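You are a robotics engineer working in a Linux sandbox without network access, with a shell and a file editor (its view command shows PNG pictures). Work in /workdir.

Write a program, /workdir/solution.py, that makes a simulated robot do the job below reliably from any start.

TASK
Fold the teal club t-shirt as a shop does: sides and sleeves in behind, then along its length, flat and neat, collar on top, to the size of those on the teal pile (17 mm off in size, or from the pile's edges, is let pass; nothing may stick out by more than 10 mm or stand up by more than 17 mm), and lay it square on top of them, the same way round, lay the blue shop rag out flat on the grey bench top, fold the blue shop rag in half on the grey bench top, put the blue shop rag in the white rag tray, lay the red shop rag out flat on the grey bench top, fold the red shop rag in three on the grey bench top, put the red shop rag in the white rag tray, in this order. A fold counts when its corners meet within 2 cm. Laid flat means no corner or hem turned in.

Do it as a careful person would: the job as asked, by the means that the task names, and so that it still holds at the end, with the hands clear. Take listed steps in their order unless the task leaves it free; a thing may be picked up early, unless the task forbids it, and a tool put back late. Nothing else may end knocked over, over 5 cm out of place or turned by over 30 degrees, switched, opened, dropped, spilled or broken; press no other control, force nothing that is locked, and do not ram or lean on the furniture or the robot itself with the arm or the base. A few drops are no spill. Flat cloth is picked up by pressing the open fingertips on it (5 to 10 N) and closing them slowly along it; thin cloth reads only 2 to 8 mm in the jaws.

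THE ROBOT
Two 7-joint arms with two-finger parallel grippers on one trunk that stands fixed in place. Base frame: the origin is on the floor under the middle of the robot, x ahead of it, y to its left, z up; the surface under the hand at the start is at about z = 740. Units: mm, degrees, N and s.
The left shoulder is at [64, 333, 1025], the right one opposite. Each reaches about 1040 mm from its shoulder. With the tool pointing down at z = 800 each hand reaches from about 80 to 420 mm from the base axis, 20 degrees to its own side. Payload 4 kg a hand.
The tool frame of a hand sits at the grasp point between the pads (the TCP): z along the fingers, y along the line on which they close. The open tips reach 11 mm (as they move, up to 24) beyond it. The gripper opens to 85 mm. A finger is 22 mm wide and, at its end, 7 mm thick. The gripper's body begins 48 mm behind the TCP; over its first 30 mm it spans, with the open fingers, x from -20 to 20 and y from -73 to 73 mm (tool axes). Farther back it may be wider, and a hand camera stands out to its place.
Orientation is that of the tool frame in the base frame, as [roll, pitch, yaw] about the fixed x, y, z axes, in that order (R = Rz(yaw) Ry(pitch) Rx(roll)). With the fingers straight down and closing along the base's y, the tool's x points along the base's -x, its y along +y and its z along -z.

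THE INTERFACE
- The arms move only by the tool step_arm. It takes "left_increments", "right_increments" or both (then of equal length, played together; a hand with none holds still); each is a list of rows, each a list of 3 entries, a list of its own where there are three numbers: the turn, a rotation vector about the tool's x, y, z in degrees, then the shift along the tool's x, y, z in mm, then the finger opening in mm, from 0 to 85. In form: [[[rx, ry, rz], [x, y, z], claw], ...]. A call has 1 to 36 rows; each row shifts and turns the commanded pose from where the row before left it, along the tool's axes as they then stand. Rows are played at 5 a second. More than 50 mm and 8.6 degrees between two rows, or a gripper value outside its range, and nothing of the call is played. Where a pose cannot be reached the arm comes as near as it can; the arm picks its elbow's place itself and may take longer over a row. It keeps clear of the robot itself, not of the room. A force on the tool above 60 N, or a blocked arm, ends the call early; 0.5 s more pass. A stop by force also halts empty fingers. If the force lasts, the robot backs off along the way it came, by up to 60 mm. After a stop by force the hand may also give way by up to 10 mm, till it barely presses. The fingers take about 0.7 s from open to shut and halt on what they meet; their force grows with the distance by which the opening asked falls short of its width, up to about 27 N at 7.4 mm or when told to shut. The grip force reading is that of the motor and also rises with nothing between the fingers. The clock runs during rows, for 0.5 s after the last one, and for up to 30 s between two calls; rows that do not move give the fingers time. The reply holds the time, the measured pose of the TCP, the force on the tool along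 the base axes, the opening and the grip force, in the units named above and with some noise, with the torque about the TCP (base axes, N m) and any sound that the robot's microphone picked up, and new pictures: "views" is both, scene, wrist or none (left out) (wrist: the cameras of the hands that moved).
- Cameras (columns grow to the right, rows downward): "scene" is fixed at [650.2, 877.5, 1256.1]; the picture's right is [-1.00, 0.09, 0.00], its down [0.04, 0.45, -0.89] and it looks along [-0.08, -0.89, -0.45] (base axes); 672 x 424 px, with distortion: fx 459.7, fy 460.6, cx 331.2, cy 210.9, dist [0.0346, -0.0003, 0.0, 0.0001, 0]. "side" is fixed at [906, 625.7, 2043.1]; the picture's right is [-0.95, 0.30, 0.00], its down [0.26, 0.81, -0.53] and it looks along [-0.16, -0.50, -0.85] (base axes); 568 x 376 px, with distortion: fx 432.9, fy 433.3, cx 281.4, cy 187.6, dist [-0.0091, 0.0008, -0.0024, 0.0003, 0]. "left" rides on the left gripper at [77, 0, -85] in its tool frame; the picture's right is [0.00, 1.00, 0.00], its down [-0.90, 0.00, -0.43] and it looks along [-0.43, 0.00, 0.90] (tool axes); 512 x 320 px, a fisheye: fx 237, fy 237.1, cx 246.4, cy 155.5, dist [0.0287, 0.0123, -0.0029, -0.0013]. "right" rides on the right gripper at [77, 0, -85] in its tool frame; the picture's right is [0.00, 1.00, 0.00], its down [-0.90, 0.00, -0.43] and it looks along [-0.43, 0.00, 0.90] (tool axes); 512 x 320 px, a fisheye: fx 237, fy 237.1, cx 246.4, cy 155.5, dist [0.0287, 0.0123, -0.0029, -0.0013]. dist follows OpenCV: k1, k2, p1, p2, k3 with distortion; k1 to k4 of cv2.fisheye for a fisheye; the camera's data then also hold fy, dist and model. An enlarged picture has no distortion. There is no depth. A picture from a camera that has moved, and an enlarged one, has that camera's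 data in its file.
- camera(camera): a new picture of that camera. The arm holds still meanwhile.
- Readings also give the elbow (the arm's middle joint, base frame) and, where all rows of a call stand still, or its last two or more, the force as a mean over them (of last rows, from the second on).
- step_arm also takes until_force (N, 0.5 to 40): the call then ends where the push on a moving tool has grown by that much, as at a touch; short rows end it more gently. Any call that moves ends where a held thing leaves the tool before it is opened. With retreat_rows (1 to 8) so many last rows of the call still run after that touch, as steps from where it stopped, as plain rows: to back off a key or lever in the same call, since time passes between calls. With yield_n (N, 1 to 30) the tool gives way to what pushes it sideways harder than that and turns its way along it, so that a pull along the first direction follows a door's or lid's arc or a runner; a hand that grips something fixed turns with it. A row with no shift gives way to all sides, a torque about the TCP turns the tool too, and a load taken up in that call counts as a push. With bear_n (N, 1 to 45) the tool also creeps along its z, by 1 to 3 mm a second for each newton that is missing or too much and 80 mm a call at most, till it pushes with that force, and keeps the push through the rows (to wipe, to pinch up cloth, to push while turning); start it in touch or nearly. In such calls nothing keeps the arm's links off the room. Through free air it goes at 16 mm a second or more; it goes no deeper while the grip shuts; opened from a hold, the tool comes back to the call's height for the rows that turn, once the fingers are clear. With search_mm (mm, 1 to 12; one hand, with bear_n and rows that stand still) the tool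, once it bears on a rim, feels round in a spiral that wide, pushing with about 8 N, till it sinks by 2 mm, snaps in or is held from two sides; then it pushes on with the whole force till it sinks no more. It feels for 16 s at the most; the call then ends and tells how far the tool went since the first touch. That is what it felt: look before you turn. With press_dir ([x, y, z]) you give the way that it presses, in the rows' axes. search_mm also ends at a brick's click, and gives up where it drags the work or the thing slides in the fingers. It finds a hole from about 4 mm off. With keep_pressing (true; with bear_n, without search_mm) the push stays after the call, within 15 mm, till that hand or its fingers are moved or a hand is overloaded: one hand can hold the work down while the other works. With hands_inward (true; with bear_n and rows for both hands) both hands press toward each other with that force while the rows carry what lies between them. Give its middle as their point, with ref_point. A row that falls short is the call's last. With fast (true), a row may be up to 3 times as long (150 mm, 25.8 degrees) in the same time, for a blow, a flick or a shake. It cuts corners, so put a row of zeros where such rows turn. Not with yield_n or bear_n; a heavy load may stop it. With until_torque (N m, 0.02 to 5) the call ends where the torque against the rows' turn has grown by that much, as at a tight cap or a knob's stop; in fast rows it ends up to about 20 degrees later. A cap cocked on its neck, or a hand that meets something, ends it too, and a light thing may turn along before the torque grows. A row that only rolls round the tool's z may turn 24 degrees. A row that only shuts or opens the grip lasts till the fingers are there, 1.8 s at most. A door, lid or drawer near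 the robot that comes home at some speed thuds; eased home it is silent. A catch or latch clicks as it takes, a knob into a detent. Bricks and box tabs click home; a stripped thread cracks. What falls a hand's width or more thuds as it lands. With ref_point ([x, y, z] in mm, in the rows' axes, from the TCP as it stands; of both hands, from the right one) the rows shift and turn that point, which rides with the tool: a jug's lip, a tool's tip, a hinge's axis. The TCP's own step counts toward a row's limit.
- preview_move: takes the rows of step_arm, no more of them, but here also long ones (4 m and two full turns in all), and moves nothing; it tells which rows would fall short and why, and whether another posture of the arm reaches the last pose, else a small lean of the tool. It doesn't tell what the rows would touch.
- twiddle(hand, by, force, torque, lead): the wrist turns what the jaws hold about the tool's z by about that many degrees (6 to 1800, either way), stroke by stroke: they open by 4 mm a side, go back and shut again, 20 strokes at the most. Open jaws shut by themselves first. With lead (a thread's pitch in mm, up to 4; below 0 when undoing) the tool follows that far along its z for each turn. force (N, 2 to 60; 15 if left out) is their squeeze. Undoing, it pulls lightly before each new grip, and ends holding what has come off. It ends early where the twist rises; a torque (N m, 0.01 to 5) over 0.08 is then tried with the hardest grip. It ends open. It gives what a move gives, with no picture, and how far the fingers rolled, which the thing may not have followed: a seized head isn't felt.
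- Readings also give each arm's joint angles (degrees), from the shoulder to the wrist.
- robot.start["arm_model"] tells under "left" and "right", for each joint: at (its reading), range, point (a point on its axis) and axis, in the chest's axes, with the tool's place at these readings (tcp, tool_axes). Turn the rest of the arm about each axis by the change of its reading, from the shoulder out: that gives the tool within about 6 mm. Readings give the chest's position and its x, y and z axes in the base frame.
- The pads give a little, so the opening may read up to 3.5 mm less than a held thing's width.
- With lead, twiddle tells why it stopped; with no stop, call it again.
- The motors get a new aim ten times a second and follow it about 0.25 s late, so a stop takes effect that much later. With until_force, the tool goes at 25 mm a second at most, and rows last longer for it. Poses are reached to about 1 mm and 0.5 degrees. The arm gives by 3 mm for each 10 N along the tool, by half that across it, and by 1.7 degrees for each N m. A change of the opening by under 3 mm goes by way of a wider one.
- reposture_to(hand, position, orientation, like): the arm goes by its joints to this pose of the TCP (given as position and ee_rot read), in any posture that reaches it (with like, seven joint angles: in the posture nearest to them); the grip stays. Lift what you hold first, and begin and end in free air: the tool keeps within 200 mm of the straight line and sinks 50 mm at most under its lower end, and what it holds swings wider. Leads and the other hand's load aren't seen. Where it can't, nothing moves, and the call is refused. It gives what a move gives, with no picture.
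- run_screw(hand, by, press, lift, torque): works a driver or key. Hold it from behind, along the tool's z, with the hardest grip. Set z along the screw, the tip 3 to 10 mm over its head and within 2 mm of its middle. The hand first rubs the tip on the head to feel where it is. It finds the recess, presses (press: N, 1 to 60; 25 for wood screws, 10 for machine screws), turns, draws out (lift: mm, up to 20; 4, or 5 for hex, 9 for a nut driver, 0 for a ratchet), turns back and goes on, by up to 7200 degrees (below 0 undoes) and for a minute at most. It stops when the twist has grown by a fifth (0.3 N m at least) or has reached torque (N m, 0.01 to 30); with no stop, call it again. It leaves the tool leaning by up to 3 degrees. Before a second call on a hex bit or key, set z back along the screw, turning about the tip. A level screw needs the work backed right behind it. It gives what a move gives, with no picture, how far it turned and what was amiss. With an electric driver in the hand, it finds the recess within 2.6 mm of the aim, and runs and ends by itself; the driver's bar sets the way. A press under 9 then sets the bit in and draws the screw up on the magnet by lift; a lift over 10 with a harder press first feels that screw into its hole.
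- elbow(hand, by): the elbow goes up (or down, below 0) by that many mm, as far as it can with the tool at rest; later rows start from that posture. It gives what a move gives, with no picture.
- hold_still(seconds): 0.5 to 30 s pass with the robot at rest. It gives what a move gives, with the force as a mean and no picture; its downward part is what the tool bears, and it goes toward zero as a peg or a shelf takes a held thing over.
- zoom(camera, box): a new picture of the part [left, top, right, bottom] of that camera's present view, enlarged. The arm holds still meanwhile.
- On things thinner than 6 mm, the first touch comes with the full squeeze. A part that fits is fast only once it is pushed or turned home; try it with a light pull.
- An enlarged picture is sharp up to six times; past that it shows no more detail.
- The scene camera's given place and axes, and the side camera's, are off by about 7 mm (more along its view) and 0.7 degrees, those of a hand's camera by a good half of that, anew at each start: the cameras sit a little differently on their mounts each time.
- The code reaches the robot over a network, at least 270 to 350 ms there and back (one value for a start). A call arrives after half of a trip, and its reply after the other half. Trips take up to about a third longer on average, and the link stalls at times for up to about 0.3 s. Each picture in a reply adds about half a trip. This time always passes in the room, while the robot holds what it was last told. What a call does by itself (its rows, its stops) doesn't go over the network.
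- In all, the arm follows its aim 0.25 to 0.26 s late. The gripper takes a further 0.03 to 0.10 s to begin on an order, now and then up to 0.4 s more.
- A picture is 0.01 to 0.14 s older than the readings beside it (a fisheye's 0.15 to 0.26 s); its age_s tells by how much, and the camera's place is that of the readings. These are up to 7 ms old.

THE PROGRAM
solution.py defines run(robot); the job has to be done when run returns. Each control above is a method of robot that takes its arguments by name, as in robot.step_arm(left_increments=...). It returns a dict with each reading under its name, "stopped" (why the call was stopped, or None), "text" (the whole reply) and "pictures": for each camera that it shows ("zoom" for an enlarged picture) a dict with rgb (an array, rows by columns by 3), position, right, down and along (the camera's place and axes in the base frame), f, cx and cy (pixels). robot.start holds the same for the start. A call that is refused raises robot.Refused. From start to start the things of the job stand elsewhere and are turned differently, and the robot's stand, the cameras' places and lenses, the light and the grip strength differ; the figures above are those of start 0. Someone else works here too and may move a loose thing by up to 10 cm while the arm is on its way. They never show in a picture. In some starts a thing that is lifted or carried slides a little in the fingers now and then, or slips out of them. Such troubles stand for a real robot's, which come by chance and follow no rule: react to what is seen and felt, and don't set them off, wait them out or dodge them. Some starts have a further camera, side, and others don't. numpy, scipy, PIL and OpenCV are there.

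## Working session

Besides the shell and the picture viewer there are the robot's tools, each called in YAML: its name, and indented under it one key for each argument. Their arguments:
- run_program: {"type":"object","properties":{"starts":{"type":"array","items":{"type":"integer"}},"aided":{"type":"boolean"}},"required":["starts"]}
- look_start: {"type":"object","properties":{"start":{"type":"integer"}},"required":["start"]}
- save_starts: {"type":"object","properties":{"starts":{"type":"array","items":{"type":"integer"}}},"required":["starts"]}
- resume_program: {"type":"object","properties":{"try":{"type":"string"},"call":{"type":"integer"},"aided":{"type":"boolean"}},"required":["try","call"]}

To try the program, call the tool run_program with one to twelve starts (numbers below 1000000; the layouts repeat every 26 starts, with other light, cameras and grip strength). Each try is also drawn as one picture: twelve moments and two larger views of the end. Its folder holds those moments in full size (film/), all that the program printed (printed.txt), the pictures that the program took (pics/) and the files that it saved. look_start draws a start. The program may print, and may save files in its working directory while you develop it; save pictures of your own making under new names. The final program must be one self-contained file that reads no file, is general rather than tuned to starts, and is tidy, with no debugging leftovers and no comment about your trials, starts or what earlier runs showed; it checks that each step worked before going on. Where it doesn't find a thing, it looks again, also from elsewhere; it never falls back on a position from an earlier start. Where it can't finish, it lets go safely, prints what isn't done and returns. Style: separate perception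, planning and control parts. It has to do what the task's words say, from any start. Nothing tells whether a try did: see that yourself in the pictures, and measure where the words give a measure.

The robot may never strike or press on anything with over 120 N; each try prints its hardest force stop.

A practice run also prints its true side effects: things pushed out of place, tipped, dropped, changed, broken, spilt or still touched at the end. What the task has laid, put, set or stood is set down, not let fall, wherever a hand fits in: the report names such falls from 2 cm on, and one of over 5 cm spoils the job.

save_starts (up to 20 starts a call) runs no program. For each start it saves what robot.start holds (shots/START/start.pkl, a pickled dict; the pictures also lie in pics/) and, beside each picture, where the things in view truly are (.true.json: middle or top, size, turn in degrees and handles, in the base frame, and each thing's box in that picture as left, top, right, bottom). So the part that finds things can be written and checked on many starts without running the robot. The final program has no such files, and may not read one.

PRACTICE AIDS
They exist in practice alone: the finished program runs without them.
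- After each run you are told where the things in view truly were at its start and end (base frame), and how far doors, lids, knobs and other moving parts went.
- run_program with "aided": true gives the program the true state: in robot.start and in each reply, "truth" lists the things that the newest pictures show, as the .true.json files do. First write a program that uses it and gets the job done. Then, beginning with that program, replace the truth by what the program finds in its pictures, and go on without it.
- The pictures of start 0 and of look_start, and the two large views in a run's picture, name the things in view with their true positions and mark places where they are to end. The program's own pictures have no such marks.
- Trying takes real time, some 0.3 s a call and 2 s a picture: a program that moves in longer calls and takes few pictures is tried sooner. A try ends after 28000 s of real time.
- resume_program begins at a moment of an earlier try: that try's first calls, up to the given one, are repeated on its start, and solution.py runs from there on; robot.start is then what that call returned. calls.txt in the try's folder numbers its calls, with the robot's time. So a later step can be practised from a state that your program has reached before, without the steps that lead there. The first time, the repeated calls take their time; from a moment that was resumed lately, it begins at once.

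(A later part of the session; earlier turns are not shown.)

```bash
cd /workdir && cat src/h_ctl.py src/j_moves.py
```

```text
# ======================================================================================
# Control
# ======================================================================================

class Slip(Trouble):
    """The fingers did not get the cloth, or lost it."""


class Body:
    """Moves the arms along poses, after checking the way against the joints and the room."""

    CALL_ROWS = 36
    CLEAR = BENCH + 150

    def __init__(self, robot, room):
        self.robot, self.room = robot, room
        chest = np.array(robot.start["chest position"], float)
        self.arms = {h: Arm(robot.start["arm_model"][h], chest) for h in HANDS}
        self.reply = dict(robot.start)
        self.opening = {h: min(85.0, self.width(h)) for h in HANDS}

    def resting(self):
        """The balls of each arm at its resting place."""
        return {h: self.arms[h].balls(self.posture(h, self.rest(h))) for h in HANDS}

    def note(self, reply):
        self.reply.update(reply)
        return reply

    def joints(self, hand):
        return np.array(self.reply[hand + "_joint angles"], float)

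    def pose(self, hand):
        return self.arms[hand].pose_of(np.array(self.reply[hand + "_position"], float),
                                       self.reply[hand + "_ee_rot"], self.joints(hand))

    def tip(self, hand):
        pose = self.pose(hand)
        return pose[:3] + tool_axes(pose) @ fingertips(self.width(hand))

    def width(self, hand):
        return float(self.reply[hand + "_width"])

    def picture(self, hand):
        return self.note(self.robot.camera(camera=hand))["pictures"][hand]

    def enlarged(self, hand, box):
        return self.note(self.robot.zoom(camera=hand, box=[int(v) for v in box]))["pictures"]["zoom"]

    def passable(self, ways, twist=360.0):
        """Whether these ways can be gone; an arm that is too near to something may not come nearer."""
        now = {h: self.arms[h].balls(self.joints(h))[None] for h in HANDS}
        balls = dict(now)
        for hand, rows in in_step({h: self.pose(h) for h in ways}, ways, 55).items():
            traced = self.arms[hand].trace(self.joints(hand), rows, twist)
            if traced is None or self.room.arm_gap(traced[1]) < min(0, self.room.arm_gap(now[hand])) - 4:
                return False
            balls[hand] = traced[1]
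        return arms_apart(*balls.values()) > min(0, arms_apart(*now.values())) - 4

    def swing_gap(self, steps):
        """The least gap that is left when the arms go by their joints, one after the other, to these postures."""
        joints, gaps = {h: self.joints(h) for h in HANDS}, [0.0]
        for hand, _, posture in steps:
            balls, other = self.arms[hand].sweep(joints[hand], posture), self.arms[OTHER[hand]].balls(joints[OTHER[hand]])
            gaps += [self.room.arm_gap(balls) - min(0, self.room.arm_gap(balls[0])), balls[:, -1, 2].min() - BENCH - 85,
                     arms_apart(balls, other) - min(0, arms_apart(balls[0], other))]
            joints[hand] = posture
        return min(gaps)

    def swing(self, targets):
        """Brings the arms by their joints to poses and postures, if need be by way of their resting places."""
        rests = {h: (h, self.rest(h), self.posture(h, self.rest(h))) for h in HANDS}
        ends = {h: (h, *targets[h]) for h in HANDS}
        plans = [[rests[h] for h in first] + [ends[h] for h in order]
                 for count in range(3) for first in itertools.permutations(HANDS, count) for order in (HANDS, HANDS[::-1])]
        for steps in plans:
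            if self.swing_gap(steps) < -6:
                continue
            try:
                for hand, pose, posture in steps:
                    if np.abs(posture - self.joints(hand)).max() > 3:
                        angles = Rotation.from_matrix(tool_axes(pose)).as_euler("xyz", degrees=True)
                        self.note(self.robot.reposture_to(hand=hand, position=pose[:3].tolist(),
                                                          orientation=angles.tolist(), like=posture.tolist()))
            except self.robot.Refused:
                continue
            if all(length(self.pose(h)[:3] - targets[h][0][:3]) < 20 for h in HANDS):
                return True
        return False

    def posture(self, hand, pose):
        """Joint angles for a pose that keep the arm clear of the room."""
        arm = self.arms[hand]
        for swivel in (0, 35, -35, 70, -70):
            joints = arm.natural(pose, swivel)
            if joints is not None and self.room.arm_gap(arm.balls(joints)) > 0:
                return joints
        raise NoWay("the arm finds no posture there")

    def play(self, rows, openings=None, **options):
        """Plays rows of poses; openings gives a hand one opening, or one for each row. Tells why it stopped early."""
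        count = len(next(iter(rows.values())))
        claws = {h: np.broadcast_to((openings or {}).get(h, self.opening[h]), count) for h in rows}
        for first in range(0, count, self.CALL_ROWS):
            calls = {}
            for h in rows:
                last, steps = self.pose(h) if first == 0 else rows[h][first - 1], []
                for pose, claw in list(zip(rows[h], claws[h]))[first:first + self.CALL_ROWS]:
                    axes = tool_axes(last)
                    turn = np.degrees(turn_vector(axes.T @ tool_axes(pose)))
                    steps.append([turn.round(3).tolist(), (axes.T @ (pose[:3] - last[:3])).round(3).tolist(),
                                  round(float(claw), 2)])
                    last = pose
                calls[h + "_increments"] = steps
                self.opening[h] = steps[-1][2]
            try:
                stopped = self.note(self.robot.step_arm(**calls, **options))["stopped"]
            except self.robot.Refused as refusal:
                stopped = str(refusal) or "a move was refused"
            if stopped:
                return stopped
        return None

    def follow(self, ways, pace=45.0, openings=None, **options):
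        """Goes through the poses on straight lines."""
        return self.play(in_step({h: self.pose(h) for h in ways}, ways, pace), openings, **options)

    def go(self, ways, pace=45.0, openings=None, within=12.0):
        """Follows ways, and checks that their end was reached."""
        stopped = self.follow(ways, pace, openings)
        if stopped or any(length(self.pose(h)[:3] - ways[h][-1][:3]) > within for h in ways):
            raise Trouble(stopped or "an arm fell short")

    def above(self, hand, pose):
        """A pose over this one, clear of everything on the bench."""
        return pose if pose[2] >= self.CLEAR else self.arms[hand].posed((*pose[:2], self.CLEAR), pose[3], pose[4:])

    def aside(self, hand, poses, by):
        """A hand's pose drawn back toward its resting place and away from the other hand."""
        pose = poses[hand]
        way = self.rest(hand)[:2] - pose[:2]
        return shifted(pose, unit(unit(way) + 0.7 * unit(pose[:2] - poses[OTHER[hand]][:2])) * min(by, length(way) + 40))

    def rest(self, hand, yaw=None):
        """The hand's resting place, turned as nearly to a yaw as is easy."""
        place = (390.0, max(SIDE[hand] * 400.0, self.room.right + 150), 1080.0)
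        middle = self.arms[hand].mid_yaw(place)
        return self.arms[hand].posed(place, middle if yaw is None else np.clip(yaw, middle - 90, middle + 90))

    def travel(self, goals, openings, then=None, postures=None, retry=True):
        """Brings the empty hands to goals, in postures from which they can go on through then.

        postures are known to allow that. A hand without a goal goes out of the way.
        """
        goals = {h: goals[h] if h in goals else self.rest(h, self.pose(h)[3]) for h in HANDS}
        highs = {h: self.above(h, goals[h]) for h in HANDS}
        rises = {h: [self.above(h, self.pose(h))] for h in HANDS}
        steps = len(next(iter(then.values()))) if then else 0
        onward = {h: [goals[h]] + (then or {}).get(h, [goals[h]] * steps) for h in HANDS}
        if self.passable({h: rises[h] + [highs[h]] + onward[h] for h in HANDS}, 100 if retry else 360):
            self.go({h: rises[h] + [highs[h], goals[h]] for h in HANDS}, openings=openings)
            return
        if any(self.pose(h)[2] < self.CLEAR - 5 for h in HANDS):
            self.follow(rises)
            parting = {h: [self.aside(h, {k: self.pose(k) for k in HANDS}, 130)] for h in HANDS}
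            if arms_apart(*(self.arms[h].balls(self.joints(h)) for h in HANDS)) < 60 and self.passable(parting):
                self.follow(parting)
        if self.swing_in(goals, highs, postures or {}, openings):
            return
        if not retry:
            raise NoWay("the hands cannot get there")
        self.withdraw()
        self.travel(goals, openings, then, postures, retry=False)

    def swing_in(self, goals, highs, postures, openings):
        """Swings the arms to waiting places and goes on to the goals, with both hands at once or one by one."""
        for spreads in sorted(itertools.product((0, 130, 260, 390), repeat=2), key=sum):
            targets, balls = {}, {}
            for hand, spread in zip(HANDS, spreads):
                start = goals[hand] if hand in postures else highs[hand]
                known = postures[hand] if hand in postures else self.posture(hand, start)
                wait = self.aside(hand, highs, spread)
                traced = self.arms[hand].trace(known, [*np.linspace(start, highs[hand], 4), *np.linspace(highs[hand], wait, 6)])
                if traced and self.room.arm_gap(traced[1]) > -6:
                    targets[hand], balls[hand] = (wait, traced[0]), traced[1]
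            if len(targets) < 2:
                continue
            orders = [[HANDS]] * bool(arms_apart(*balls.values()) > -8)
            orders += [[(a,), (b,)] for a, b in itertools.permutations(HANDS)
                       if min(arms_apart(balls[a], balls[b][-1]), arms_apart(balls[a][0], balls[b]) + 18) > 10]
            if orders and self.swing(targets):
                for hands in orders[0]:
                    self.go({h: [highs[h], goals[h]] for h in hands}, openings=openings)
                return True
        return False

    def withdraw(self):
        """Raises the elbows and takes the hands to their resting places on straight lines, as far as they can go."""
        for hand in 2 * HANDS:
            if np.abs(self.joints(hand)[[0, 2]]).max() > 100:
                with contextlib.suppress(self.robot.Refused):
                    self.note(self.robot.elbow(hand=hand, by=150))
            pose = self.pose(hand)
            way = {hand: [self.above(hand, pose), self.rest(hand, pose[3])]}
            if length(pose[:3] - way[hand][-1][:3]) > 40 and self.passable(way):
                self.follow(way)


class Fingers:
    """Pinches cloth, carries it and lets it go."""

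    EMPTY = 0.6

    def __init__(self, body):
        self.body = body

    @staticmethod
    def ways(holds, stops):
        return {hold.hand: [hold.pose(stop) for stop in stops] for hold in holds}

    def pinch(self, holds):
        """Takes the grips, in postures that allow the stops to come; a hand that gets nothing tries again, wider."""
        body = self.body
        body.travel({hold.hand: hold.pinch for hold in holds}, {hold.hand: hold.grip.opening for hold in holds},
                    {hold.hand: hold.way for hold in holds}, {hold.hand: hold.posture for hold in holds})
        hook('hover', holds)
        self.shut(holds)
        for wider in (8, 14):
            empty = [hold for hold in holds if body.width(hold.hand) < (hold.grip.least if wider == 8 else self.EMPTY)]
            if empty:
                hook('again', [(hold.hand, body.width(hold.hand)) for hold in empty])
                again = {hold.hand: hold.pinch for hold in empty}
                body.follow({h: [shifted(body.pose(h), up=20)] for h in again})
                body.go({h: [shifted(pose, up=up) for up in (12, 12, 12, 0)] for h, pose in again.items()},
                        openings={hold.hand: hold.grip.opening + wider for hold in empty})
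                self.shut(empty)
        hook('pinched', holds)
        self.check(holds)

    def shut(self, holds):
        """Presses the open fingertips on the cloth and closes them along it."""
        body = self.body
        shares, sink = np.array([1, 1, 1, 1, *np.linspace(1, 0, V['n'] + 1)[1:], 0]), 5.0
        for _ in range(3):
            rows, openings = {}, {}
            for hold in holds:
                pose, width = body.pose(hold.hand), body.width(hold.hand)
                slide = hold.grip.slide * width / hold.grip.opening
                rows[hold.hand] = [shifted(pose, (1 - share) * slide + (0.3 * (k % 2), 0), -sink * min(k + 1, 2) / 2)
                                   for k, share in enumerate(shares)]
                openings[hold.hand] = shares * max(width, 0) * (width > 8)
            if not body.play(rows, openings, bear_n=V['press']):
                break
            shares, sink = shares[2:], 0.0

    def check(self, holds):
        if any(self.body.width(hold.hand) < self.EMPTY for hold in holds):
            raise Slip("the fingers are empty")

    def carry(self, holds, stops, first=False):
        body = self.body
        ways, paces = self.ways(holds, stops), [stop.pace for stop in stops]
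        if first:
            ways, paces = {h: [shifted(body.pose(h), up=16)] + way for h, way in ways.items()}, [16] + paces
        try:
            if V['film']:
                for k, pace in enumerate(paces):
                    body.go({h: [way[k]] for h, way in ways.items()}, pace, within=30)
                    hook('film', holds)
            else:
                body.go(ways, paces, within=30)
        finally:
            self.check(holds)

    def stretch(self, holds, most):
        """Draws the hands apart till the cloth is taut, and tells how far apart they then are."""
        body = self.body
        a, b = (body.tip(hold.hand)[:2] for hold in holds)
        apart = unit(a - b) * max(most - length(a - b), 10) / 2
        body.follow({hold.hand: [shifted(body.pose(hold.hand), sign * apart)] for hold, sign in zip(holds, (1, -1))},
                    pace=5, until_force=V['taut'])
        self.check(holds)
        a, b = (body.tip(hold.hand)[:2] for hold in holds)
        return length(a - b)

    def let_go(self, holds, move):
        hook('laid', holds)
        (self.unroll if move.unroll else self.stroke)(holds, move)
        hook('released', holds)

    def stroke(self, holds, move):
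        """Opens the fingers and strokes the edge of the cloth outward as they leave it."""
        body = self.body
        path = [(0, 0)] * 2 + [(move.stroke * k / 3, move.rise * k / 3) for k in (1, 2, 3)] * (move.stroke > 0)
        path += [(move.stroke, 16), (move.stroke, 56)]
        body.play({hold.hand: [shifted(body.pose(hold.hand), out * way, up) for out, up in path]
                   for hold, way in zip(holds, move.ways)},
                  {hold.hand: max(move.opening, body.width(hold.hand) + 17) for hold in holds})

    def unroll(self, holds, move):
        """Sets the fingers down, draws the cloth back with the inner one till its edge lies flat, and forward again."""
        body = self.body
        rows, openings = {}, {}
        for hold, way in zip(holds, move.ways):
            pose, out = body.pose(hold.hand), rotated(hold.grip.outward, move.stops[-1].turn)
            jaws = unit(tool_axes(pose)[:2, 1])
            jaws *= np.sign(jaws @ out)
            back = -move.back * out
            path = [(np.array([0.3 * (k % 2), 0]), 0) for k in range(3)]
            path += [(back * k / 5, move.opening * k / 5) for k in range(1, 6)]
            path += [(back + (move.stroke * way - back) * k / 5, move.opening) for k in range(6)]
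            rows[hold.hand] = [shifted(pose, inner + jaws * opening / 2, -2) for inner, opening in path]
            openings[hold.hand] = np.array([opening for _, opening in path], float)
        if body.play(rows, openings, bear_n=V['kpress']):
            body.play({h: [body.pose(h)] * 3 for h in rows}, dict.fromkeys(rows, move.opening))
        body.follow({h: [shifted(body.pose(h), up=45)] for h in rows})

    def iron(self, hold):
        """Pins the cloth with the inner finger and slides the outer one out over its edge."""
        body, hand, grip, axes = self.body, hold.hand, hold.grip, tool_axes(hold.pinch)
        jaws = unit(axes[:2, 1]) * np.sign(axes[:2, 1] @ grip.outward)

        def pose(opening, height):
            shift = axes @ (fingertips(grip.opening) - fingertips(opening))
            return shifted(hold.pinch, shift[:2] + jaws * (opening - grip.opening) / 2, shift[2] + height - Stance.HOVER)

        body.travel({hand: pose(8, 35)}, {hand: 8}, {hand: [pose(8, 5)]}, {hand: hold.posture})
        body.go({hand: [pose(8, 5)]})
        openings = np.concatenate([[8] * 4, np.linspace(8, grip.opening, 10), [grip.opening]])
        body.play({hand: [shifted(pose(opening, 0), (0.3 * (k % 2), 0)) for k, opening in enumerate(openings)]},
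                  {hand: openings}, bear_n=V['ipress'])
        body.follow({hand: [shifted(body.pose(hand), up=45)]})

    def pat(self, hold, stops):
        """Takes the shut fingers through stops."""
        self.body.travel({hold.hand: hold.pinch}, {hold.hand: 2}, {hold.hand: hold.way}, {hold.hand: hold.posture})
        self.body.go(self.ways([hold], stops), 48)

    def put_down(self):
        """Lowers whatever the hands still hold, over the middle of the bench if they can, and opens them."""
        body, room = self.body, self.body.room
        shut = [h for h in HANDS if body.opening[h] < 1]
        full = [h for h in shut if body.width(h) > self.EMPTY]
        if not shut:
            return
        tips = {h: body.tip(h) for h in shut}
        if full and max(tips[h][2] for h in full) > BENCH + 60:
            middle = np.mean([tips[h][:2] for h in full], axis=0)
            for share in (1, 0.5, 0):
                shift, ways = share * (np.clip(middle, (480, -60), (620, 160)) - middle), {}
                for h, tip in tips.items():
                    place = tip[:2] + shift
                    near = min(box.distance(place) for box in (room.pile, room.tray)) < 50
                    low = (PILE_TOP + 15 if near else BENCH + 20) + 130 * (h not in full)
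                    ways[h] = [body.arms[h].posed((*place, z), body.pose(h)[3], point=fingertips()) for z in (tip[2], low)]
                if body.passable(ways):
                    body.follow(ways)
                    break
        body.play({h: [shifted(body.pose(h), up=up) for up in (0, 0, 15, 45)] for h in shut}, dict.fromkeys(shut, 34))


# ======================================================================================
# The job
# ======================================================================================

def outline_points(polygon, step=40.0):
    """Points along a polygon's sides."""
    return np.concatenate([np.linspace(a, b, 1 + int(length(b - a) / step), endpoint=False)
                           for a, b in zip(polygon, np.roll(polygon, -1, 0))])


def cover_points(polygon):
    """Points along a polygon's sides, and a few within."""
    rim = outline_points(polygon)
    return np.concatenate([rim, (rim[::3] + rim.mean(0)) / 2])


def within_reach(place):
    return np.clip(place, (270, -420), (790, 560))


class Worker:
    """The moves that the job is made of. Each returns where the cloth should then lie."""

    def __init__(self, robot):
        self.room = Room()
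        self.body = Body(robot, self.room)
        self.eyes = Eyes(self.body)
        self.fingers = Fingers(self.body)

    def holds(self, move):
        if move.finger_gap(self.room) < 4:
            return None
        return plan_holds(self.body.arms, self.body.resting(), self.room, move.grips, move.stops)

    def take(self, name, moves):
        """Pinches the cloth for the first of these moves that the arms allow."""
        for move in moves:
            holds = self.holds(move)
            if holds:
                hook('plan', name, move.grips, holds, move.stops)
                with contextlib.suppress(NoWay):
                    self.fingers.pinch(holds)
                    return holds, move
        raise NoWay(f"the hands cannot {name}")

    def move(self, name, moves):
        holds, move = self.take(name, moves)
        self.fingers.carry(holds, move.stops, first=True)
        self.fingers.let_go(holds, move)
        return move.result

    def iron(self, tip, outward):
        """Smooths a corner of a cloth outward."""
        grip = Grip(tip - 9 * outward, outward, 62, 0, play=20, dip=V['idip'])
        holds = self.holds(Move([grip], [Stop(grip.spot, BENCH + 50)], outward, 0))
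        if holds:
            hook('plan', 'iron', [grip], holds, holds[0].stops)
            self.fingers.iron(holds[0])

    def pat(self, spots, floor):
        """Pats a cloth flat at these spots."""
        stops = [Stop(spot, floor + height) for spot in spots for height in (47, V['plow'], V['plow'], 47)]
        holds = self.holds(Move([Grip(spots[0], (0, 1), 2, 0, play=60, floor=floor + 45)], stops, (0, 1), 0))
        if holds:
            hook('plan', 'pat', [holds[0].grip], holds, stops)
            self.fingers.pat(holds[0], stops)

    def draw_out(self, cloth, shape, grips, hang, home, bearings):
        """Lifts a cloth by the first of these grips that a hand can take, and lays it down drawn out long."""
        footprint = cover_points(np.array([(0, 30), (0, -30), (-hang / 2, -110), (-hang, -80), (-hang, 80), (-hang / 2, 110)]))

        def bother(places, bearing):
            return 0.3 * np.linalg.norm(places - direction(bearing) * hang / 2 - home, axis=1)

        def moves():
            placings = list(itertools.islice(self.room.placings(cloth, footprint, bearings, bother), 8))
            for some in (placings[:4], placings[4:]):
                for grip, (end, bearing, _) in itertools.product(grips, some):
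                    above = within_reach(end - direction(bearing) * (hang + V['drag1']))
                    stops = hang_stops([grip], shape.centre, hang + grip.floor - BENCH, above[None], 0)
                    stops += lay_stops(end[None], bearing, length(end - above), 0)
                    yield Move([grip], stops, direction(bearing), 20, result=(end + rotated(footprint, bearing), end))

        return self.move(f"draw the {CLOTHS[cloth]} out", moves())

    def lay_out(self, cloth, shape, grips, footprint, home, lead=None, wanted=None, targets=None, span=None, unroll=False, most=None):
        """Lifts a cloth by two grips, draws it taut and lays it down with the grips ahead.

        The footprint is the cloth as it should lie behind the grips. lead is the way that the cloth
        must go, as it lies now, for the right face to come up, and wanted is the best bearing.
        targets, if given, are the only places and bearings to choose from.
        """
        hang, middle = -footprint[:, 0].min(), (footprint.min(0) + footprint.max(0)) / 2
        gap = grips[0].held - grips[1].held
        line, span, footprint = unit(gap), span or length(gap), cover_points(footprint)

        def turn_for(bearing):
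            if lead is None:
                return wrap(bearing - heading(left_of(line)), 180)
            return wrap(bearing - heading(left_of(line) * np.sign(left_of(line) @ lead)))

        def crosses(bearing):
            apart = [rotated(gap, turn)[1] for turn in np.linspace(0, turn_for(bearing), 9)]
            return min(apart) < -115 and max(apart) > 115

        def bother(places, bearing):
            behind = places - direction(bearing) * (hang + 20)
            askew = abs(wrap(bearing, 180)) * 0.8 if wanted is None else abs(wrap(bearing - wanted)) * 1.5
            return (0.3 * np.linalg.norm(places + rotated(middle, bearing) - home, axis=1) + askew
                    + 0.6 * np.linalg.norm(behind - within_reach(behind), axis=1)
                    + 0.6 * np.linalg.norm(places - np.clip(places, (300, -300), (680, 330)), axis=1)
                    + 4 * max(abs(turn_for(bearing)) - 100, 0) + 1000 * crosses(bearing))

        def planned(end, bearing, width):
            turn, way = turn_for(bearing), direction(bearing)
            above = within_reach(end - way * (hang + V['drag2']))
            apart = np.outer((0.5, -0.5), rotated(line, turn))
            stops = hang_stops(grips, shape.centre, hang + grips[0].floor - BENCH, above + apart * min(span - 8, length(gap) + 30), turn)
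            stops += [Stop(above + apart * width, stops[-1].heights, turn)]
            stops += lay_stops(end + apart * width, bearing, length(end - above), turn)
            return Move(grips, stops, [unit(way + side) for side in apart], V['uforth'] if unroll else V['wipe'], unroll, (end, bearing))

        if not self.holds(Move(grips, [Stop([grip.held for grip in grips], PILE_TOP + 60)], line, 0)):
            targets = []
        elif targets is None:
            targets = itertools.islice(self.room.placings(cloth, footprint, range(0, 360, 15), bother), 10)
        holds, move = self.take(f"lay the {CLOTHS[cloth]} out", (
            planned(end, bearing, span) for end, bearing, *_ in targets if abs(turn_for(bearing)) < 135 and not crosses(bearing)))
        end, bearing = move.result
        self.fingers.carry(holds, move.stops[:-3], first=True)
        width = self.fingers.stretch(holds, most or span + 70) - V['slack']
        hook('span', span, width)
        move = planned(end, bearing, width)
        self.fingers.carry(holds, move.stops[-3:])
        self.fingers.let_go(holds, move)
        return end + rotated(footprint, bearing)
```

```bash
cd /workdir && cat tools/m.sh tools/b.sh tools/sum.sh && time tools/m.sh 0 14 2>&1 | tail -30
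```

```text
#!/bin/bash
cd /workdir
one(){ timeout 400 python3 tools/mock.py $1 $FLIP 2>&1 | tail -1 | tr '\n' ' '; echo "plans $(grep -c PLAN out/mock_$1/log.txt) repo $(grep -c reposture out/mock_$1/log.txt)"; grep -E "TROUBLE|Error|^Trouble|^NoWay${MORE}" out/mock_$1/log.txt | head -${N:-6} | cut -c1-200; }
export -f one; printf '%s\n' "$@" | xargs -P2 -I{} bash -c 'one {} > out/m_{}.txt'; for s in "$@"; do cat out/m_$s.txt; done
#!/bin/bash
cd /workdir; cat src/[a-y]_*.py src/dev_starts.py src/z_dev.py exp/$1.py > solution.py
#!/bin/bash
r=$1;shift;for s in "$@"; do echo -n "$s: "; f=/workdir/runs/${r}_start$s/log.txt; [ $r = m ] && f=/workdir/out/mock_$s/log.txt; grep -v '^  #' $f | awk '/^VAR/{printf "\n   %s\n     ",substr($0,5)} /^LOOK/{printf "%d:%d ",$2,$7/1000;k=""} /^FLAT True/{printf "FLAT "} /^KIND/{k=$2; if($2=="xx")k=k} /^PLAN/{printf "%s ",k?k:$2} /^AGAIN/{printf "+ "} /^TROUBLE/{printf "![%s] ",substr($0,9,46)} /^Traceback/{printf "CRASH "}'; echo; done
start 0 sim 523 s, real 45 s plans 18 repo 16
start 14 sim 748 s, real 109 s plans 26 repo 10
real	1m50.773s
user	2m28.372s
sys	0m4.094s
```

```bash
cd /workdir && tools/b.sh e20
```

```text
(no output)
```

run_program:
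  starts: [0,1,2,3,5,7,8,9,11,14,15,19]
  aided: true

```text
start 0: the program ran to its end; ended at 968 s after 284 calls; force stops 0; side effects: none; picture: runs/023_start0/film.png
truly, at the start (base frame, mm): teal club t-shirt middle [408.0, 25.0, 772.0], its own corners (two of the hem, then the upper outer ends) [[396.0, 103.0, 741.0], [411.0, 32.0, 741.0], [314.0, -33.0, 741.0], [479.0, 86.0, 741.0]], the middle of its top edge [393.0, -61.0, 745.0], 21% lying open; blue shop rag middle [627.0, 401.0, 756.0], its own corners [[677.0, 325.0, 741.0], [665.0, 438.0, 741.0], [523.0, 416.0, 741.0], [551.0, 303.0, 741.0]], 31% lying open; grey bench top top [610.0, -10.0, 740.0], turned -90.0 degrees; white rag tray top [341.0, -432.0, 744.0], turned -89.0 degrees; red shop rag middle [587.0, -444.0, 761.0], its own corners [[574.0, -444.0, 741.0], [520.0, -406.0, 761.0], [517.0, -448.0, 768.0], [705.0, -503.0, 752.0]], 22% lying open; white rag tray middle [341.0, -432.0, 754.0], turned -89.0 degrees
truly, at the end (base frame, mm): teal club t-shirt middle [370.0, 433.0, 794.0], its own corners (two of the hem, then the upper outer ends) [[432.0, 485.0, 792.0], [450.0, 410.0, 784.0], [401.0, 465.0, 787.0], [421.0, 472.0, 786.0]], the middle of its top edge [490.0, 447.0, 768.0], 29% lying open; blue shop rag middle [811.0, 524.0, 752.0], its own corners [[797.0, 502.0, 767.0], [873.0, 540.0, 742.0], [839.0, 400.0, 741.0], [827.0, 401.0, 744.0]], 29% lying open; grey bench top top [610.0, -10.0, 740.0], turned -90.0 degrees; white rag tray top [341.0, -432.0, 744.0], turned -89.0 degrees; red shop rag middle [587.0, -442.0, 759.0], its own corners [[574.0, -444.0, 741.0], [524.0, -395.0, 756.0], [515.0, -441.0, 769.0], [705.0, -503.0, 754.0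]], 23% lying open; folded club t-shirt middle [369.0, 432.0, 771.0], turned -78.0 degrees; folded club t-shirt middle [379.0, 444.0, 750.0], turned -80.0 degrees; white rag tray middle [341.0, -432.0, 754.0], turned -89.0 degrees

start 1: the program ran to its end; ended at 442 s after 128 calls; force stops 0; side effects: none; picture: runs/023_start1/film.png
truly, at the start (base frame, mm): teal club t-shirt middle [425.0, 122.0, 772.0], its own corners (two of the hem, then the upper outer ends) [[420.0, 201.0, 741.0], [429.0, 129.0, 741.0], [327.0, 72.0, 741.0], [502.0, 178.0, 741.0]], the middle of its top edge [403.0, 38.0, 745.0], 20% lying open; blue shop rag middle [637.0, 501.0, 773.0], its own corners [[694.0, 435.0, 766.0], [668.0, 539.0, 741.0], [542.0, 518.0, 782.0], [592.0, 403.0, 742.0]], 32% lying open; grey bench top top [610.0, 90.0, 740.0], turned -90.0 degrees; white rag tray top [335.0, -296.0, 744.0], turned -86.0 degrees; red shop rag middle [587.0, -344.0, 761.0], its own corners [[575.0, -344.0, 741.0], [520.0, -306.0, 761.0], [517.0, -348.0, 768.0], [706.0, -402.0, 752.0]], 22% lying open; white rag tray middle [335.0, -296.0, 754.0], turned -86.0 degrees
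truly, at the end (base frame, mm): teal club t-shirt middle [507.0, 537.0, 792.0], its own corners (two of the hem, then the upper outer ends) [[578.0, 633.0, 765.0], [591.0, 459.0, 792.0], [528.0, 566.0, 790.0], [565.0, 517.0, 794.0]], the middle of its top edge [616.0, 556.0, 761.0], 30% lying open; blue shop rag middle [785.0, 648.0, 750.0], its own corners [[757.0, 665.0, 773.0], [852.0, 654.0, 743.0], [790.0, 584.0, 742.0], [786.0, 512.0, 742.0]], 36% lying open; grey bench top top [610.0, 90.0, 740.0], turned -90.0 degrees; white rag tray top [335.0, -296.0, 744.0], turned -86.0 degrees; red shop rag middle [585.0, -339.0, 756.0], its own corners [[575.0, -344.0, 741.0], [519.0, -308.0, 759.0], [514.0, -336.0, 762.0], [702.0, -403.0, 758.0]], 24% lying open; folded club t-shirt middle [494.0, 526.0, 771.0], turned -85.0 degrees; folded club t-shirt middle [506.0, 533.0, 750.0], turned -88.0 degrees; white rag tray middle [335.0, -296.0, 754.0], turned -86.0 degrees

start 2: the program ran to its end; ended at 672 s after 189 calls; force stops 0; side effects: none; picture: runs/023_start2/film.png
truly, at the start (base frame, mm): teal club t-shirt middle [433.0, 114.0, 772.0], its own corners (two of the hem, then the upper outer ends) [[422.0, 192.0, 741.0], [436.0, 121.0, 741.0], [338.0, 57.0, 741.0], [505.0, 174.0, 741.0]], the middle of its top edge [417.0, 28.0, 745.0], 20% lying open; blue shop rag middle [627.0, 501.0, 756.0], its own corners [[677.0, 425.0, 741.0], [665.0, 538.0, 741.0], [523.0, 516.0, 741.0], [551.0, 403.0, 741.0]], 31% lying open; grey bench top top [610.0, 90.0, 740.0], turned -90.0 degrees; white rag tray top [324.0, -340.0, 744.0], turned -93.0 degrees; red shop rag middle [587.0, -344.0, 761.0], its own corners [[574.0, -344.0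, 741.0], [520.0, -306.0, 761.0], [517.0, -348.0, 768.0], [705.0, -403.0, 752.0]], 22% lying open; white rag tray middle [324.0, -340.0, 754.0], turned -93.0 degrees
truly, at the end (base frame, mm): teal club t-shirt middle [457.0, 125.0, 753.0], its own corners (two of the hem, then the upper outer ends) [[511.0, 238.0, 769.0], [453.0, 138.0, 792.0], [445.0, 157.0, 764.0], [409.0, 120.0, 756.0]], the middle of its top edge [350.0, 195.0, 742.0], 31% lying open; blue shop rag middle [790.0, 623.0, 754.0], its own corners [[746.0, 547.0, 768.0], [830.0, 719.0, 741.0], [757.0, 593.0, 741.0], [875.0, 481.0, 751.0]], 36% lying open; grey bench top top [610.0, 90.0, 740.0], turned -90.0 degrees; white rag tray top [324.0, -340.0, 744.0], turned -93.0 degrees; red shop rag middle [585.0, -340.0, 757.0], its own corners [[574.0, -343.0, 741.0], [520.0, -314.0, 758.0], [512.0, -334.0, 759.0], [705.0, -402.0, 756.0]], 23% lying open; folded club t-shirt middle [370.0, 485.0, 771.0], turned -102.0 degrees; folded club t-shirt middle [380.0, 483.0, 750.0], turned -104.0 degrees

start 3: the program ran to its end; ended at 464 s after 142 calls; force stops 0; side effects: none; picture: runs/023_start3/film.png
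truly, at the start (base frame, mm): teal club t-shirt middle [436.0, 49.0, 772.0], its own corners (two of the hem, then the upper outer ends) [[433.0, 128.0, 741.0], [440.0, 56.0, 741.0], [337.0, 1.0, 741.0], [514.0, 102.0, 741.0]], the middle of its top edge [412.0, -35.0, 745.0], 20% lying open; blue shop rag middle [634.0, 394.0, 762.0], its own corners [[681.0, 325.0, 743.0], [665.0, 438.0, 741.0], [538.0, 431.0, 794.0], [563.0, 297.0, 741.0]], 27% lying open; grey bench top top [610.0, -10.0, 740.0], turned -90.0 degrees; white rag tray top [334.0, -434.0, 744.0], turned -95.0 degrees; red shop rag middle [587.0, -444.0, 761.0], its own corners [[574.0, -444.0, 741.0], [520.0, -406.0, 761.0], [517.0, -448.0, 768.0], [705.0, -503.0, 752.0]], 22% lying open; white rag tray middle [334.0, -434.0, 754.0], turned -95.0 degrees
truly, at the end (base frame, mm): teal club t-shirt middle [456.0, 401.0, 793.0], its own corners (two of the hem, then the upper outer ends) [[529.0, 489.0, 772.0], [531.0, 347.0, 786.0], [479.0, 419.0, 786.0], [488.0, 423.0, 797.0]], the middle of its top edge [573.0, 383.0, 762.0], 31% lying open; blue shop rag middle [781.0, 278.0, 755.0], its own corners [[729.0, 253.0, 741.0], [847.0, 202.0, 741.0], [782.0, 372.0, 758.0], [871.0, 380.0, 750.0]], 31% lying open; grey bench top top [610.0, -10.0, 740.0], turned -90.0 degrees; white rag tray top [334.0, -434.0, 744.0], turned -95.0 degrees; red shop rag middle [587.0, -444.0, 761.0], its own corners [[574.0, -444.0, 741.0], [520.0, -406.0, 761.0], [517.0, -448.0, 768.0], [705.0, -503.0, 752.0]], 22% lying open; folded club t-shirt middle [452.0, 399.0, 771.0], turned -98.0 degrees; folded club t-shirt middle [462.0, 396.0, 750.0], turned -101.0 degrees; white rag tray middle [334.0, -434.0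, 754.0], turned -95.0 degrees

start 5: the program ran to its end; ended at 663 s after 203 calls; force stops 0; side effects: none; picture: runs/023_start5/film.png
truly, at the start (base frame, mm): teal club t-shirt middle [407.0, 43.0, 772.0], its own corners (two of the hem, then the upper outer ends) [[400.0, 122.0, 741.0], [411.0, 50.0, 741.0], [310.0, -9.0, 741.0], [483.0, 100.0, 741.0]], the middle of its top edge [387.0, -41.0, 745.0], 21% lying open; blue shop rag middle [629.0, 398.0, 758.0], its own corners [[679.0, 325.0, 741.0], [665.0, 438.0, 741.0], [529.0, 420.0, 758.0], [556.0, 297.0, 741.0]], 29% lying open; grey bench top top [610.0, -10.0, 740.0], turned -90.0 degrees; white rag tray top [321.0, -431.0, 744.0], turned -89.0 degrees; red shop rag middle [587.0, -444.0, 761.0], its own corners [[574.0, -444.0, 741.0], [520.0, -406.0, 761.0], [517.0, -448.0, 768.0], [705.0, -503.0, 752.0]], 22% lying open; white rag tray middle [321.0, -431.0, 754.0], turned -89.0 degrees
truly, at the end (base frame, mm): teal club t-shirt middle [397.0, 403.0, 793.0], its own corners (two of the hem, then the upper outer ends) [[464.0, 476.0, 784.0], [462.0, 360.0, 788.0], [432.0, 435.0, 789.0], [447.0, 376.0, 798.0]], the middle of its top edge [526.0, 392.0, 781.0], 30% lying open; blue shop rag middle [783.0, 292.0, 751.0], its own corners [[725.0, 334.0, 741.0], [847.0, 185.0, 741.0], [776.0, 379.0, 746.0], [831.0, 432.0, 743.0]], 37% lying open; grey bench top top [610.0, -10.0, 740.0], turned -90.0 degrees; white rag tray top [321.0, -431.0, 744.0], turned -89.0 degrees; red shop rag middle [587.0, -442.0, 759.0], its own corners [[575.0, -444.0, 741.0], [526.0, -392.0, 752.0], [517.0, -442.0, 762.0], [706.0, -503.0, 752.0]], 23% lying open; folded club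 t-shirt middle [407.0, 396.0, 771.0], turned -95.0 degrees; folded club t-shirt middle [417.0, 394.0, 750.0], turned -98.0 degrees; white rag tray middle [321.0, -431.0, 754.0], turned -89.0 degrees

start 7: the program ran to its end; ended at 835 s after 234 calls; force stops 0; side effects: none; picture: runs/023_start7/film.png
truly, at the start (base frame, mm): teal club t-shirt middle [444.0, 90.0, 772.0], its own corners (two of the hem, then the upper outer ends) [[439.0, 169.0, 741.0], [448.0, 97.0, 741.0], [346.0, 40.0, 741.0], [521.0, 146.0, 741.0]], the middle of its top edge [423.0, 6.0, 745.0], 20% lying open; blue shop rag middle [627.0, 451.0, 756.0], its own corners [[677.0, 375.0, 741.0], [665.0, 488.0, 741.0], [523.0, 466.0, 741.0], [551.0, 353.0, 741.0]], 31% lying open; grey bench top top [610.0, 40.0, 740.0], turned -90.0 degrees; white rag tray top [320.0, -361.0, 744.0], turned -90.0 degrees; red shop rag middle [587.0, -394.0, 761.0], its own corners [[574.0, -394.0, 741.0], [520.0, -356.0, 761.0], [517.0, -398.0, 768.0], [705.0, -453.0, 752.0]], 22% lying open; white rag tray middle [320.0, -361.0, 754.0], turned -90.0 degrees
truly, at the end (base frame, mm): teal club t-shirt middle [584.0, 73.0, 754.0], its own corners (two of the hem, then the upper outer ends) [[569.0, -127.0, 748.0], [538.0, -116.0, 742.0], [630.0, 111.0, 748.0], [538.0, 80.0, 773.0]], the middle of its top edge [600.0, 300.0, 752.0], 47% lying open; blue shop rag middle [848.0, 565.0, 749.0], its own corners [[940.0, 548.0, 744.0], [981.0, 624.0, 741.0], [772.0, 454.0, 741.0], [735.0, 470.0, 745.0]], 34% lying open; grey bench top top [610.0, 40.0, 740.0], turned -90.0 degrees; white rag tray top [320.0, -361.0, 744.0], turned -90.0 degrees; red shop rag middle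 [587.0, -383.0, 756.0], its own corners [[574.0, -394.0, 741.0], [533.0, -339.0, 747.0], [514.0, -326.0, 741.0], [703.0, -457.0, 757.0]], 26% lying open; folded club t-shirt middle [379.0, 468.0, 771.0], turned -62.0 degrees; folded club t-shirt middle [385.0, 472.0, 750.0], turned -65.0 degrees

start 8: the program ran to its end; ended at 677 s after 213 calls; force stops 0; side effects: none; picture: runs/023_start8/film.png
truly, at the start (base frame, mm): teal club t-shirt middle [430.0, 137.0, 772.0], its own corners (two of the hem, then the upper outer ends) [[428.0, 216.0, 741.0], [434.0, 144.0, 741.0], [330.0, 91.0, 741.0], [509.0, 189.0, 741.0]], the middle of its top edge [405.0, 54.0, 745.0], 21% lying open; blue shop rag middle [636.0, 497.0, 765.0], its own corners [[679.0, 426.0, 741.0], [665.0, 538.0, 741.0], [529.0, 528.0, 786.0], [575.0, 391.0, 750.0]], 27% lying open; grey bench top top [610.0, 90.0, 740.0], turned -90.0 degrees; white rag tray top [328.0, -214.0, 744.0], turned 87.0 degrees; red shop rag middle [587.0, -344.0, 761.0], its own corners [[575.0, -344.0, 741.0], [520.0, -306.0, 761.0], [517.0, -348.0, 768.0], [706.0, -402.0, 752.0]], 22% lying open; white rag tray middle [328.0, -214.0, 754.0], turned 87.0 degrees
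truly, at the end (base frame, mm): teal club t-shirt middle [464.0, 484.0, 793.0], its own corners (two of the hem, then the upper outer ends) [[535.0, 521.0, 785.0], [530.0, 392.0, 783.0], [484.0, 478.0, 786.0], [508.0, 488.0, 788.0]], the middle of its top edge [588.0, 493.0, 773.0], 32% lying open; blue shop rag middle [777.0, 620.0, 752.0], its own corners [[680.0, 576.0, 759.0], [843.0, 696.0, 742.0], [769.0, 594.0, 741.0], [834.0, 472.0, 742.0]], 38% lying open; grey bench top top [610.0, 90.0, 740.0], turned -90.0 degrees; white rag tray top [328.0, -214.0, 744.0], turned 87.0 degrees; red shop rag middle [583.0, -336.0, 755.0], its own corners [[572.0, -342.0, 741.0], [518.0, -312.0, 754.0], [502.0, -308.0, 745.0], [701.0, -404.0, 758.0]], 24% lying open; folded club t-shirt middle [465.0, 477.0, 771.0], turned -91.0 degrees; folded club t-shirt middle [475.0, 479.0, 750.0], turned -93.0 degrees; white rag tray middle [328.0, -214.0, 754.0], turned 87.0 degrees

start 9: the program ran to its end; ended at 746 s after 220 calls; force stops 0; side effects: none; picture: runs/023_start9/film.png
truly, at the start (base frame, mm): teal club t-shirt middle [431.0, 111.0, 772.0], its own corners (two of the hem, then the upper outer ends) [[419.0, 189.0, 741.0], [434.0, 118.0, 741.0], [336.0, 54.0, 741.0], [503.0, 172.0, 741.0]], the middle of its top edge [415.0, 26.0, 745.0], 21% lying open; blue shop rag middle [627.0, 501.0, 756.0], its own corners [[677.0, 425.0, 741.0], [665.0, 538.0, 741.0], [523.0, 516.0, 741.0], [551.0, 403.0, 741.0]], 31% lying open; grey bench top top [610.0, 90.0, 740.0], turned -90.0 degrees; white rag tray top [327.0, -319.0, 744.0], turned -90.0 degrees; red shop rag middle [587.0, -344.0, 761.0], its own corners [[575.0, -344.0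, 741.0], [520.0, -306.0, 761.0], [517.0, -348.0, 768.0], [706.0, -402.0, 752.0]], 22% lying open; white rag tray middle [327.0, -319.0, 754.0], turned -90.0 degrees
truly, at the end (base frame, mm): teal club t-shirt middle [405.0, 478.0, 797.0], its own corners (two of the hem, then the upper outer ends) [[460.0, 532.0, 784.0], [489.0, 424.0, 786.0], [440.0, 503.0, 799.0], [453.0, 452.0, 797.0]], the middle of its top edge [510.0, 489.0, 759.0], 27% lying open; blue shop rag middle [791.0, 608.0, 749.0], its own corners [[717.0, 522.0, 744.0], [851.0, 693.0, 741.0], [762.0, 604.0, 741.0], [851.0, 456.0, 744.0]], 44% lying open; grey bench top top [610.0, 90.0, 740.0], turned -90.0 degrees; white rag tray top [327.0, -319.0, 744.0], turned -90.0 degrees; red shop rag middle [587.0, -336.0, 756.0], its own corners [[574.0, -343.0, 741.0], [521.0, -311.0, 757.0], [509.0, -314.0, 756.0], [709.0, -401.0, 752.0]], 25% lying open; folded club t-shirt middle [390.0, 484.0, 771.0], turned -85.0 degrees; folded club t-shirt middle [402.0, 491.0, 750.0], turned -88.0 degrees

start 11: the program ran to its end; ended at 486 s after 151 calls; force stops 0; side effects: none; picture: runs/023_start11/film.png
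truly, at the start (base frame, mm): teal club t-shirt middle [435.0, 107.0, 772.0], its own corners (two of the hem, then the upper outer ends) [[425.0, 185.0, 741.0], [438.0, 114.0, 741.0], [339.0, 51.0, 741.0], [508.0, 167.0, 741.0]], the middle of its top edge [418.0, 22.0, 745.0], 20% lying open; blue shop rag middle [630.0, 498.0, 758.0], its own corners [[680.0, 426.0, 741.0], [665.0, 538.0, 741.0], [529.0, 522.0, 776.0], [560.0, 395.0, 741.0]], 30% lying open; grey bench top top [610.0, 90.0, 740.0], turned -90.0 degrees; white rag tray top [333.0, -304.0, 744.0], turned -87.0 degrees; red shop rag middle [587.0, -344.0, 761.0], its own corners [[575.0, -344.0, 741.0], [520.0, -306.0, 761.0], [517.0, -348.0, 768.0], [706.0, -402.0, 752.0]], 22% lying open; white rag tray middle [333.0, -304.0, 754.0], turned -87.0 degrees
truly, at the end (base frame, mm): teal club t-shirt middle [447.0, 103.0, 753.0], its own corners (two of the hem, then the upper outer ends) [[519.0, 194.0, 752.0], [449.0, 67.0, 804.0], [376.0, 118.0, 756.0], [416.0, 106.0, 760.0]], the middle of its top edge [335.0, 181.0, 742.0], 33% lying open; blue shop rag middle [786.0, 373.0, 754.0], its own corners [[711.0, 422.0, 742.0], [840.0, 326.0, 742.0], [750.0, 460.0, 761.0], [799.0, 451.0, 741.0]], 30% lying open; grey bench top top [610.0, 90.0, 740.0], turned -90.0 degrees; white rag tray top [333.0, -304.0, 744.0], turned -87.0 degrees; red shop rag middle [585.0, -340.0, 757.0], its own corners [[575.0, -343.0, 741.0], [520.0, -313.0, 757.0], [511.0, -334.0, 755.0], [704.0, -403.0, 756.0]], 23% lying open; folded club t-shirt middle [406.0, 486.0, 771.0], turned -119.0 degrees; folded club t-shirt middle [415.0, 489.0, 750.0], turned -122.0 degrees; white rag tray middle [333.0, -304.0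, 754.0], turned -87.0 degrees

start 14: the program ran to its end; ended at 615 s after 170 calls; force stops 0; side effects: none; picture: runs/023_start14/film.png
truly, at the start (base frame, mm): teal club t-shirt middle [459.0, 107.0, 772.0], its own corners (two of the hem, then the upper outer ends) [[455.0, 186.0, 741.0], [463.0, 114.0, 741.0], [361.0, 58.0, 741.0], [536.0, 162.0, 741.0]], the middle of its top edge [437.0, 23.0, 745.0], 21% lying open; blue shop rag middle [632.0, 497.0, 758.0], its own corners [[680.0, 425.0, 742.0], [664.0, 538.0, 741.0], [535.0, 525.0, 776.0], [551.0, 403.0, 741.0]], 29% lying open; grey bench top top [610.0, 90.0, 740.0], turned -90.0 degrees; white rag tray top [413.0, -166.0, 744.0], turned 15.0 degrees; red shop rag middle [587.0, -344.0, 761.0], its own corners [[575.0, -344.0, 741.0], [520.0, -306.0, 761.0], [517.0, -348.0, 768.0], [706.0, -402.0, 752.0]], 22% lying open; white rag tray middle [413.0, -166.0, 754.0], turned 15.0 degrees
truly, at the end (base frame, mm): teal club t-shirt middle [551.0, 177.0, 744.0], its own corners (two of the hem, then the upper outer ends) [[329.0, 19.0, 742.0], [326.0, 322.0, 746.0], [642.0, 409.0, 750.0], [628.0, -18.0, 747.0]], the middle of its top edge [747.0, 179.0, 742.0], 95% lying open; blue shop rag middle [788.0, 612.0, 752.0], its own corners [[825.0, 558.0, 741.0], [836.0, 700.0, 741.0], [829.0, 546.0, 741.0], [728.0, 467.0, 741.0]], 35% lying open; grey bench top top [610.0, 90.0, 740.0], turned -90.0 degrees; white rag tray top [413.0, -166.0, 744.0], turned 15.0 degrees; red shop rag middle [587.0, -344.0, 761.0], its own corners [[575.0, -344.0, 741.0], [520.0, -306.0, 761.0], [517.0, -348.0, 768.0], [706.0, -402.0, 752.0]], 22% lying open; folded club t-shirt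 middle [421.0, 488.0, 771.0], turned -89.0 degrees; folded club t-shirt middle [431.0, 492.0, 750.0], turned -92.0 degrees; white rag tray middle [413.0, -166.0, 754.0], turned 15.0 degrees

start 15: the program ran to its end; ended at 845 s after 243 calls; force stops 0; side effects: none; picture: runs/023_start15/film.png
truly, at the start (base frame, mm): teal club t-shirt middle [393.0, 112.0, 772.0], its own corners (two of the hem, then the upper outer ends) [[373.0, 189.0, 741.0], [395.0, 119.0, 741.0], [306.0, 44.0, 741.0], [457.0, 181.0, 741.0]], the middle of its top edge [387.0, 25.0, 745.0], 20% lying open; blue shop rag middle [639.0, 495.0, 767.0], its own corners [[680.0, 426.0, 743.0], [665.0, 538.0, 741.0], [528.0, 517.0, 782.0], [576.0, 401.0, 743.0]], 26% lying open; grey bench top top [610.0, 90.0, 740.0], turned -90.0 degrees; white rag tray top [343.0, -280.0, 744.0], turned -90.0 degrees; red shop rag middle [587.0, -344.0, 761.0], its own corners [[575.0, -344.0, 741.0], [520.0, -306.0, 761.0], [517.0, -348.0, 768.0], [706.0, -402.0, 752.0]], 22% lying open; white rag tray middle [343.0, -280.0, 754.0], turned -90.0 degrees
truly, at the end (base frame, mm): teal club t-shirt middle [496.0, 532.0, 790.0], its own corners (two of the hem, then the upper outer ends) [[540.0, 624.0, 757.0], [526.0, 423.0, 748.0], [554.0, 536.0, 786.0], [550.0, 511.0, 790.0]], the middle of its top edge [611.0, 527.0, 752.0], 34% lying open; blue shop rag middle [821.0, 628.0, 751.0], its own corners [[718.0, 696.0, 741.0], [825.0, 599.0, 763.0], [784.0, 547.0, 741.0], [860.0, 530.0, 766.0]], 31% lying open; grey bench top top [610.0, 90.0, 740.0], turned -90.0 degrees; white rag tray top [343.0, -280.0, 744.0], turned -90.0 degrees; red shop rag middle [586.0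, -336.0, 755.0], its own corners [[574.0, -342.0, 741.0], [521.0, -316.0, 758.0], [512.0, -325.0, 760.0], [700.0, -405.0, 760.0]], 24% lying open; folded club t-shirt middle [486.0, 533.0, 771.0], turned -96.0 degrees; folded club t-shirt middle [496.0, 530.0, 750.0], turned -99.0 degrees; white rag tray middle [343.0, -280.0, 754.0], turned -90.0 degrees

start 19: the program ran to its end; ended at 919 s after 258 calls; force stops 0; side effects: none; picture: runs/023_start19/film.png
truly, at the start (base frame, mm): teal club t-shirt middle [409.0, 120.0, 772.0], its own corners (two of the hem, then the upper outer ends) [[398.0, 198.0, 741.0], [412.0, 127.0, 741.0], [314.0, 63.0, 741.0], [481.0, 180.0, 741.0]], the middle of its top edge [392.0, 34.0, 745.0], 21% lying open; blue shop rag middle [630.0, 498.0, 758.0], its own corners [[679.0, 425.0, 742.0], [665.0, 538.0, 741.0], [531.0, 528.0, 759.0], [562.0, 396.0, 741.0]], 29% lying open; grey bench top top [610.0, 90.0, 740.0], turned -90.0 degrees; white rag tray top [340.0, -200.0, 744.0], turned -91.0 degrees; red shop rag middle [587.0, -344.0, 761.0], its own corners [[574.0, -344.0, 741.0], [520.0, -306.0, 761.0], [517.0, -348.0, 768.0], [705.0, -403.0, 752.0]], 22% lying open; white rag tray middle [340.0, -200.0, 754.0], turned -91.0 degrees
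truly, at the end (base frame, mm): teal club t-shirt middle [576.0, 114.0, 745.0], its own corners (two of the hem, then the upper outer ends) [[776.0, -45.0, 748.0], [535.0, -122.0, 744.0], [339.0, 169.0, 765.0], [757.0, 239.0, 741.0]], the middle of its top edge [527.0, 295.0, 744.0], 90% lying open; blue shop rag middle [801.0, 391.0, 754.0], its own corners [[752.0, 437.0, 741.0], [863.0, 332.0, 743.0], [780.0, 465.0, 752.0], [827.0, 527.0, 743.0]], 34% lying open; grey bench top top [610.0, 90.0, 740.0], turned -90.0 degrees; white rag tray top [340.0, -200.0, 744.0], turned -91.0 degrees; red shop rag middle [586.0, -337.0, 755.0], its own corners [[574.0, -344.0, 741.0], [521.0, -317.0, 755.0], [511.0, -319.0, 754.0], [703.0, -403.0, 757.0]], 24% lying open; white rag tray middle [340.0, -200.0, 754.0], turned -91.0 degrees; folded club t-shirt middle [406.0, 483.0, 771.0], turned -107.0 degrees; folded club t-shirt middle [416.0, 484.0, 750.0], turned -109.0 degrees
```

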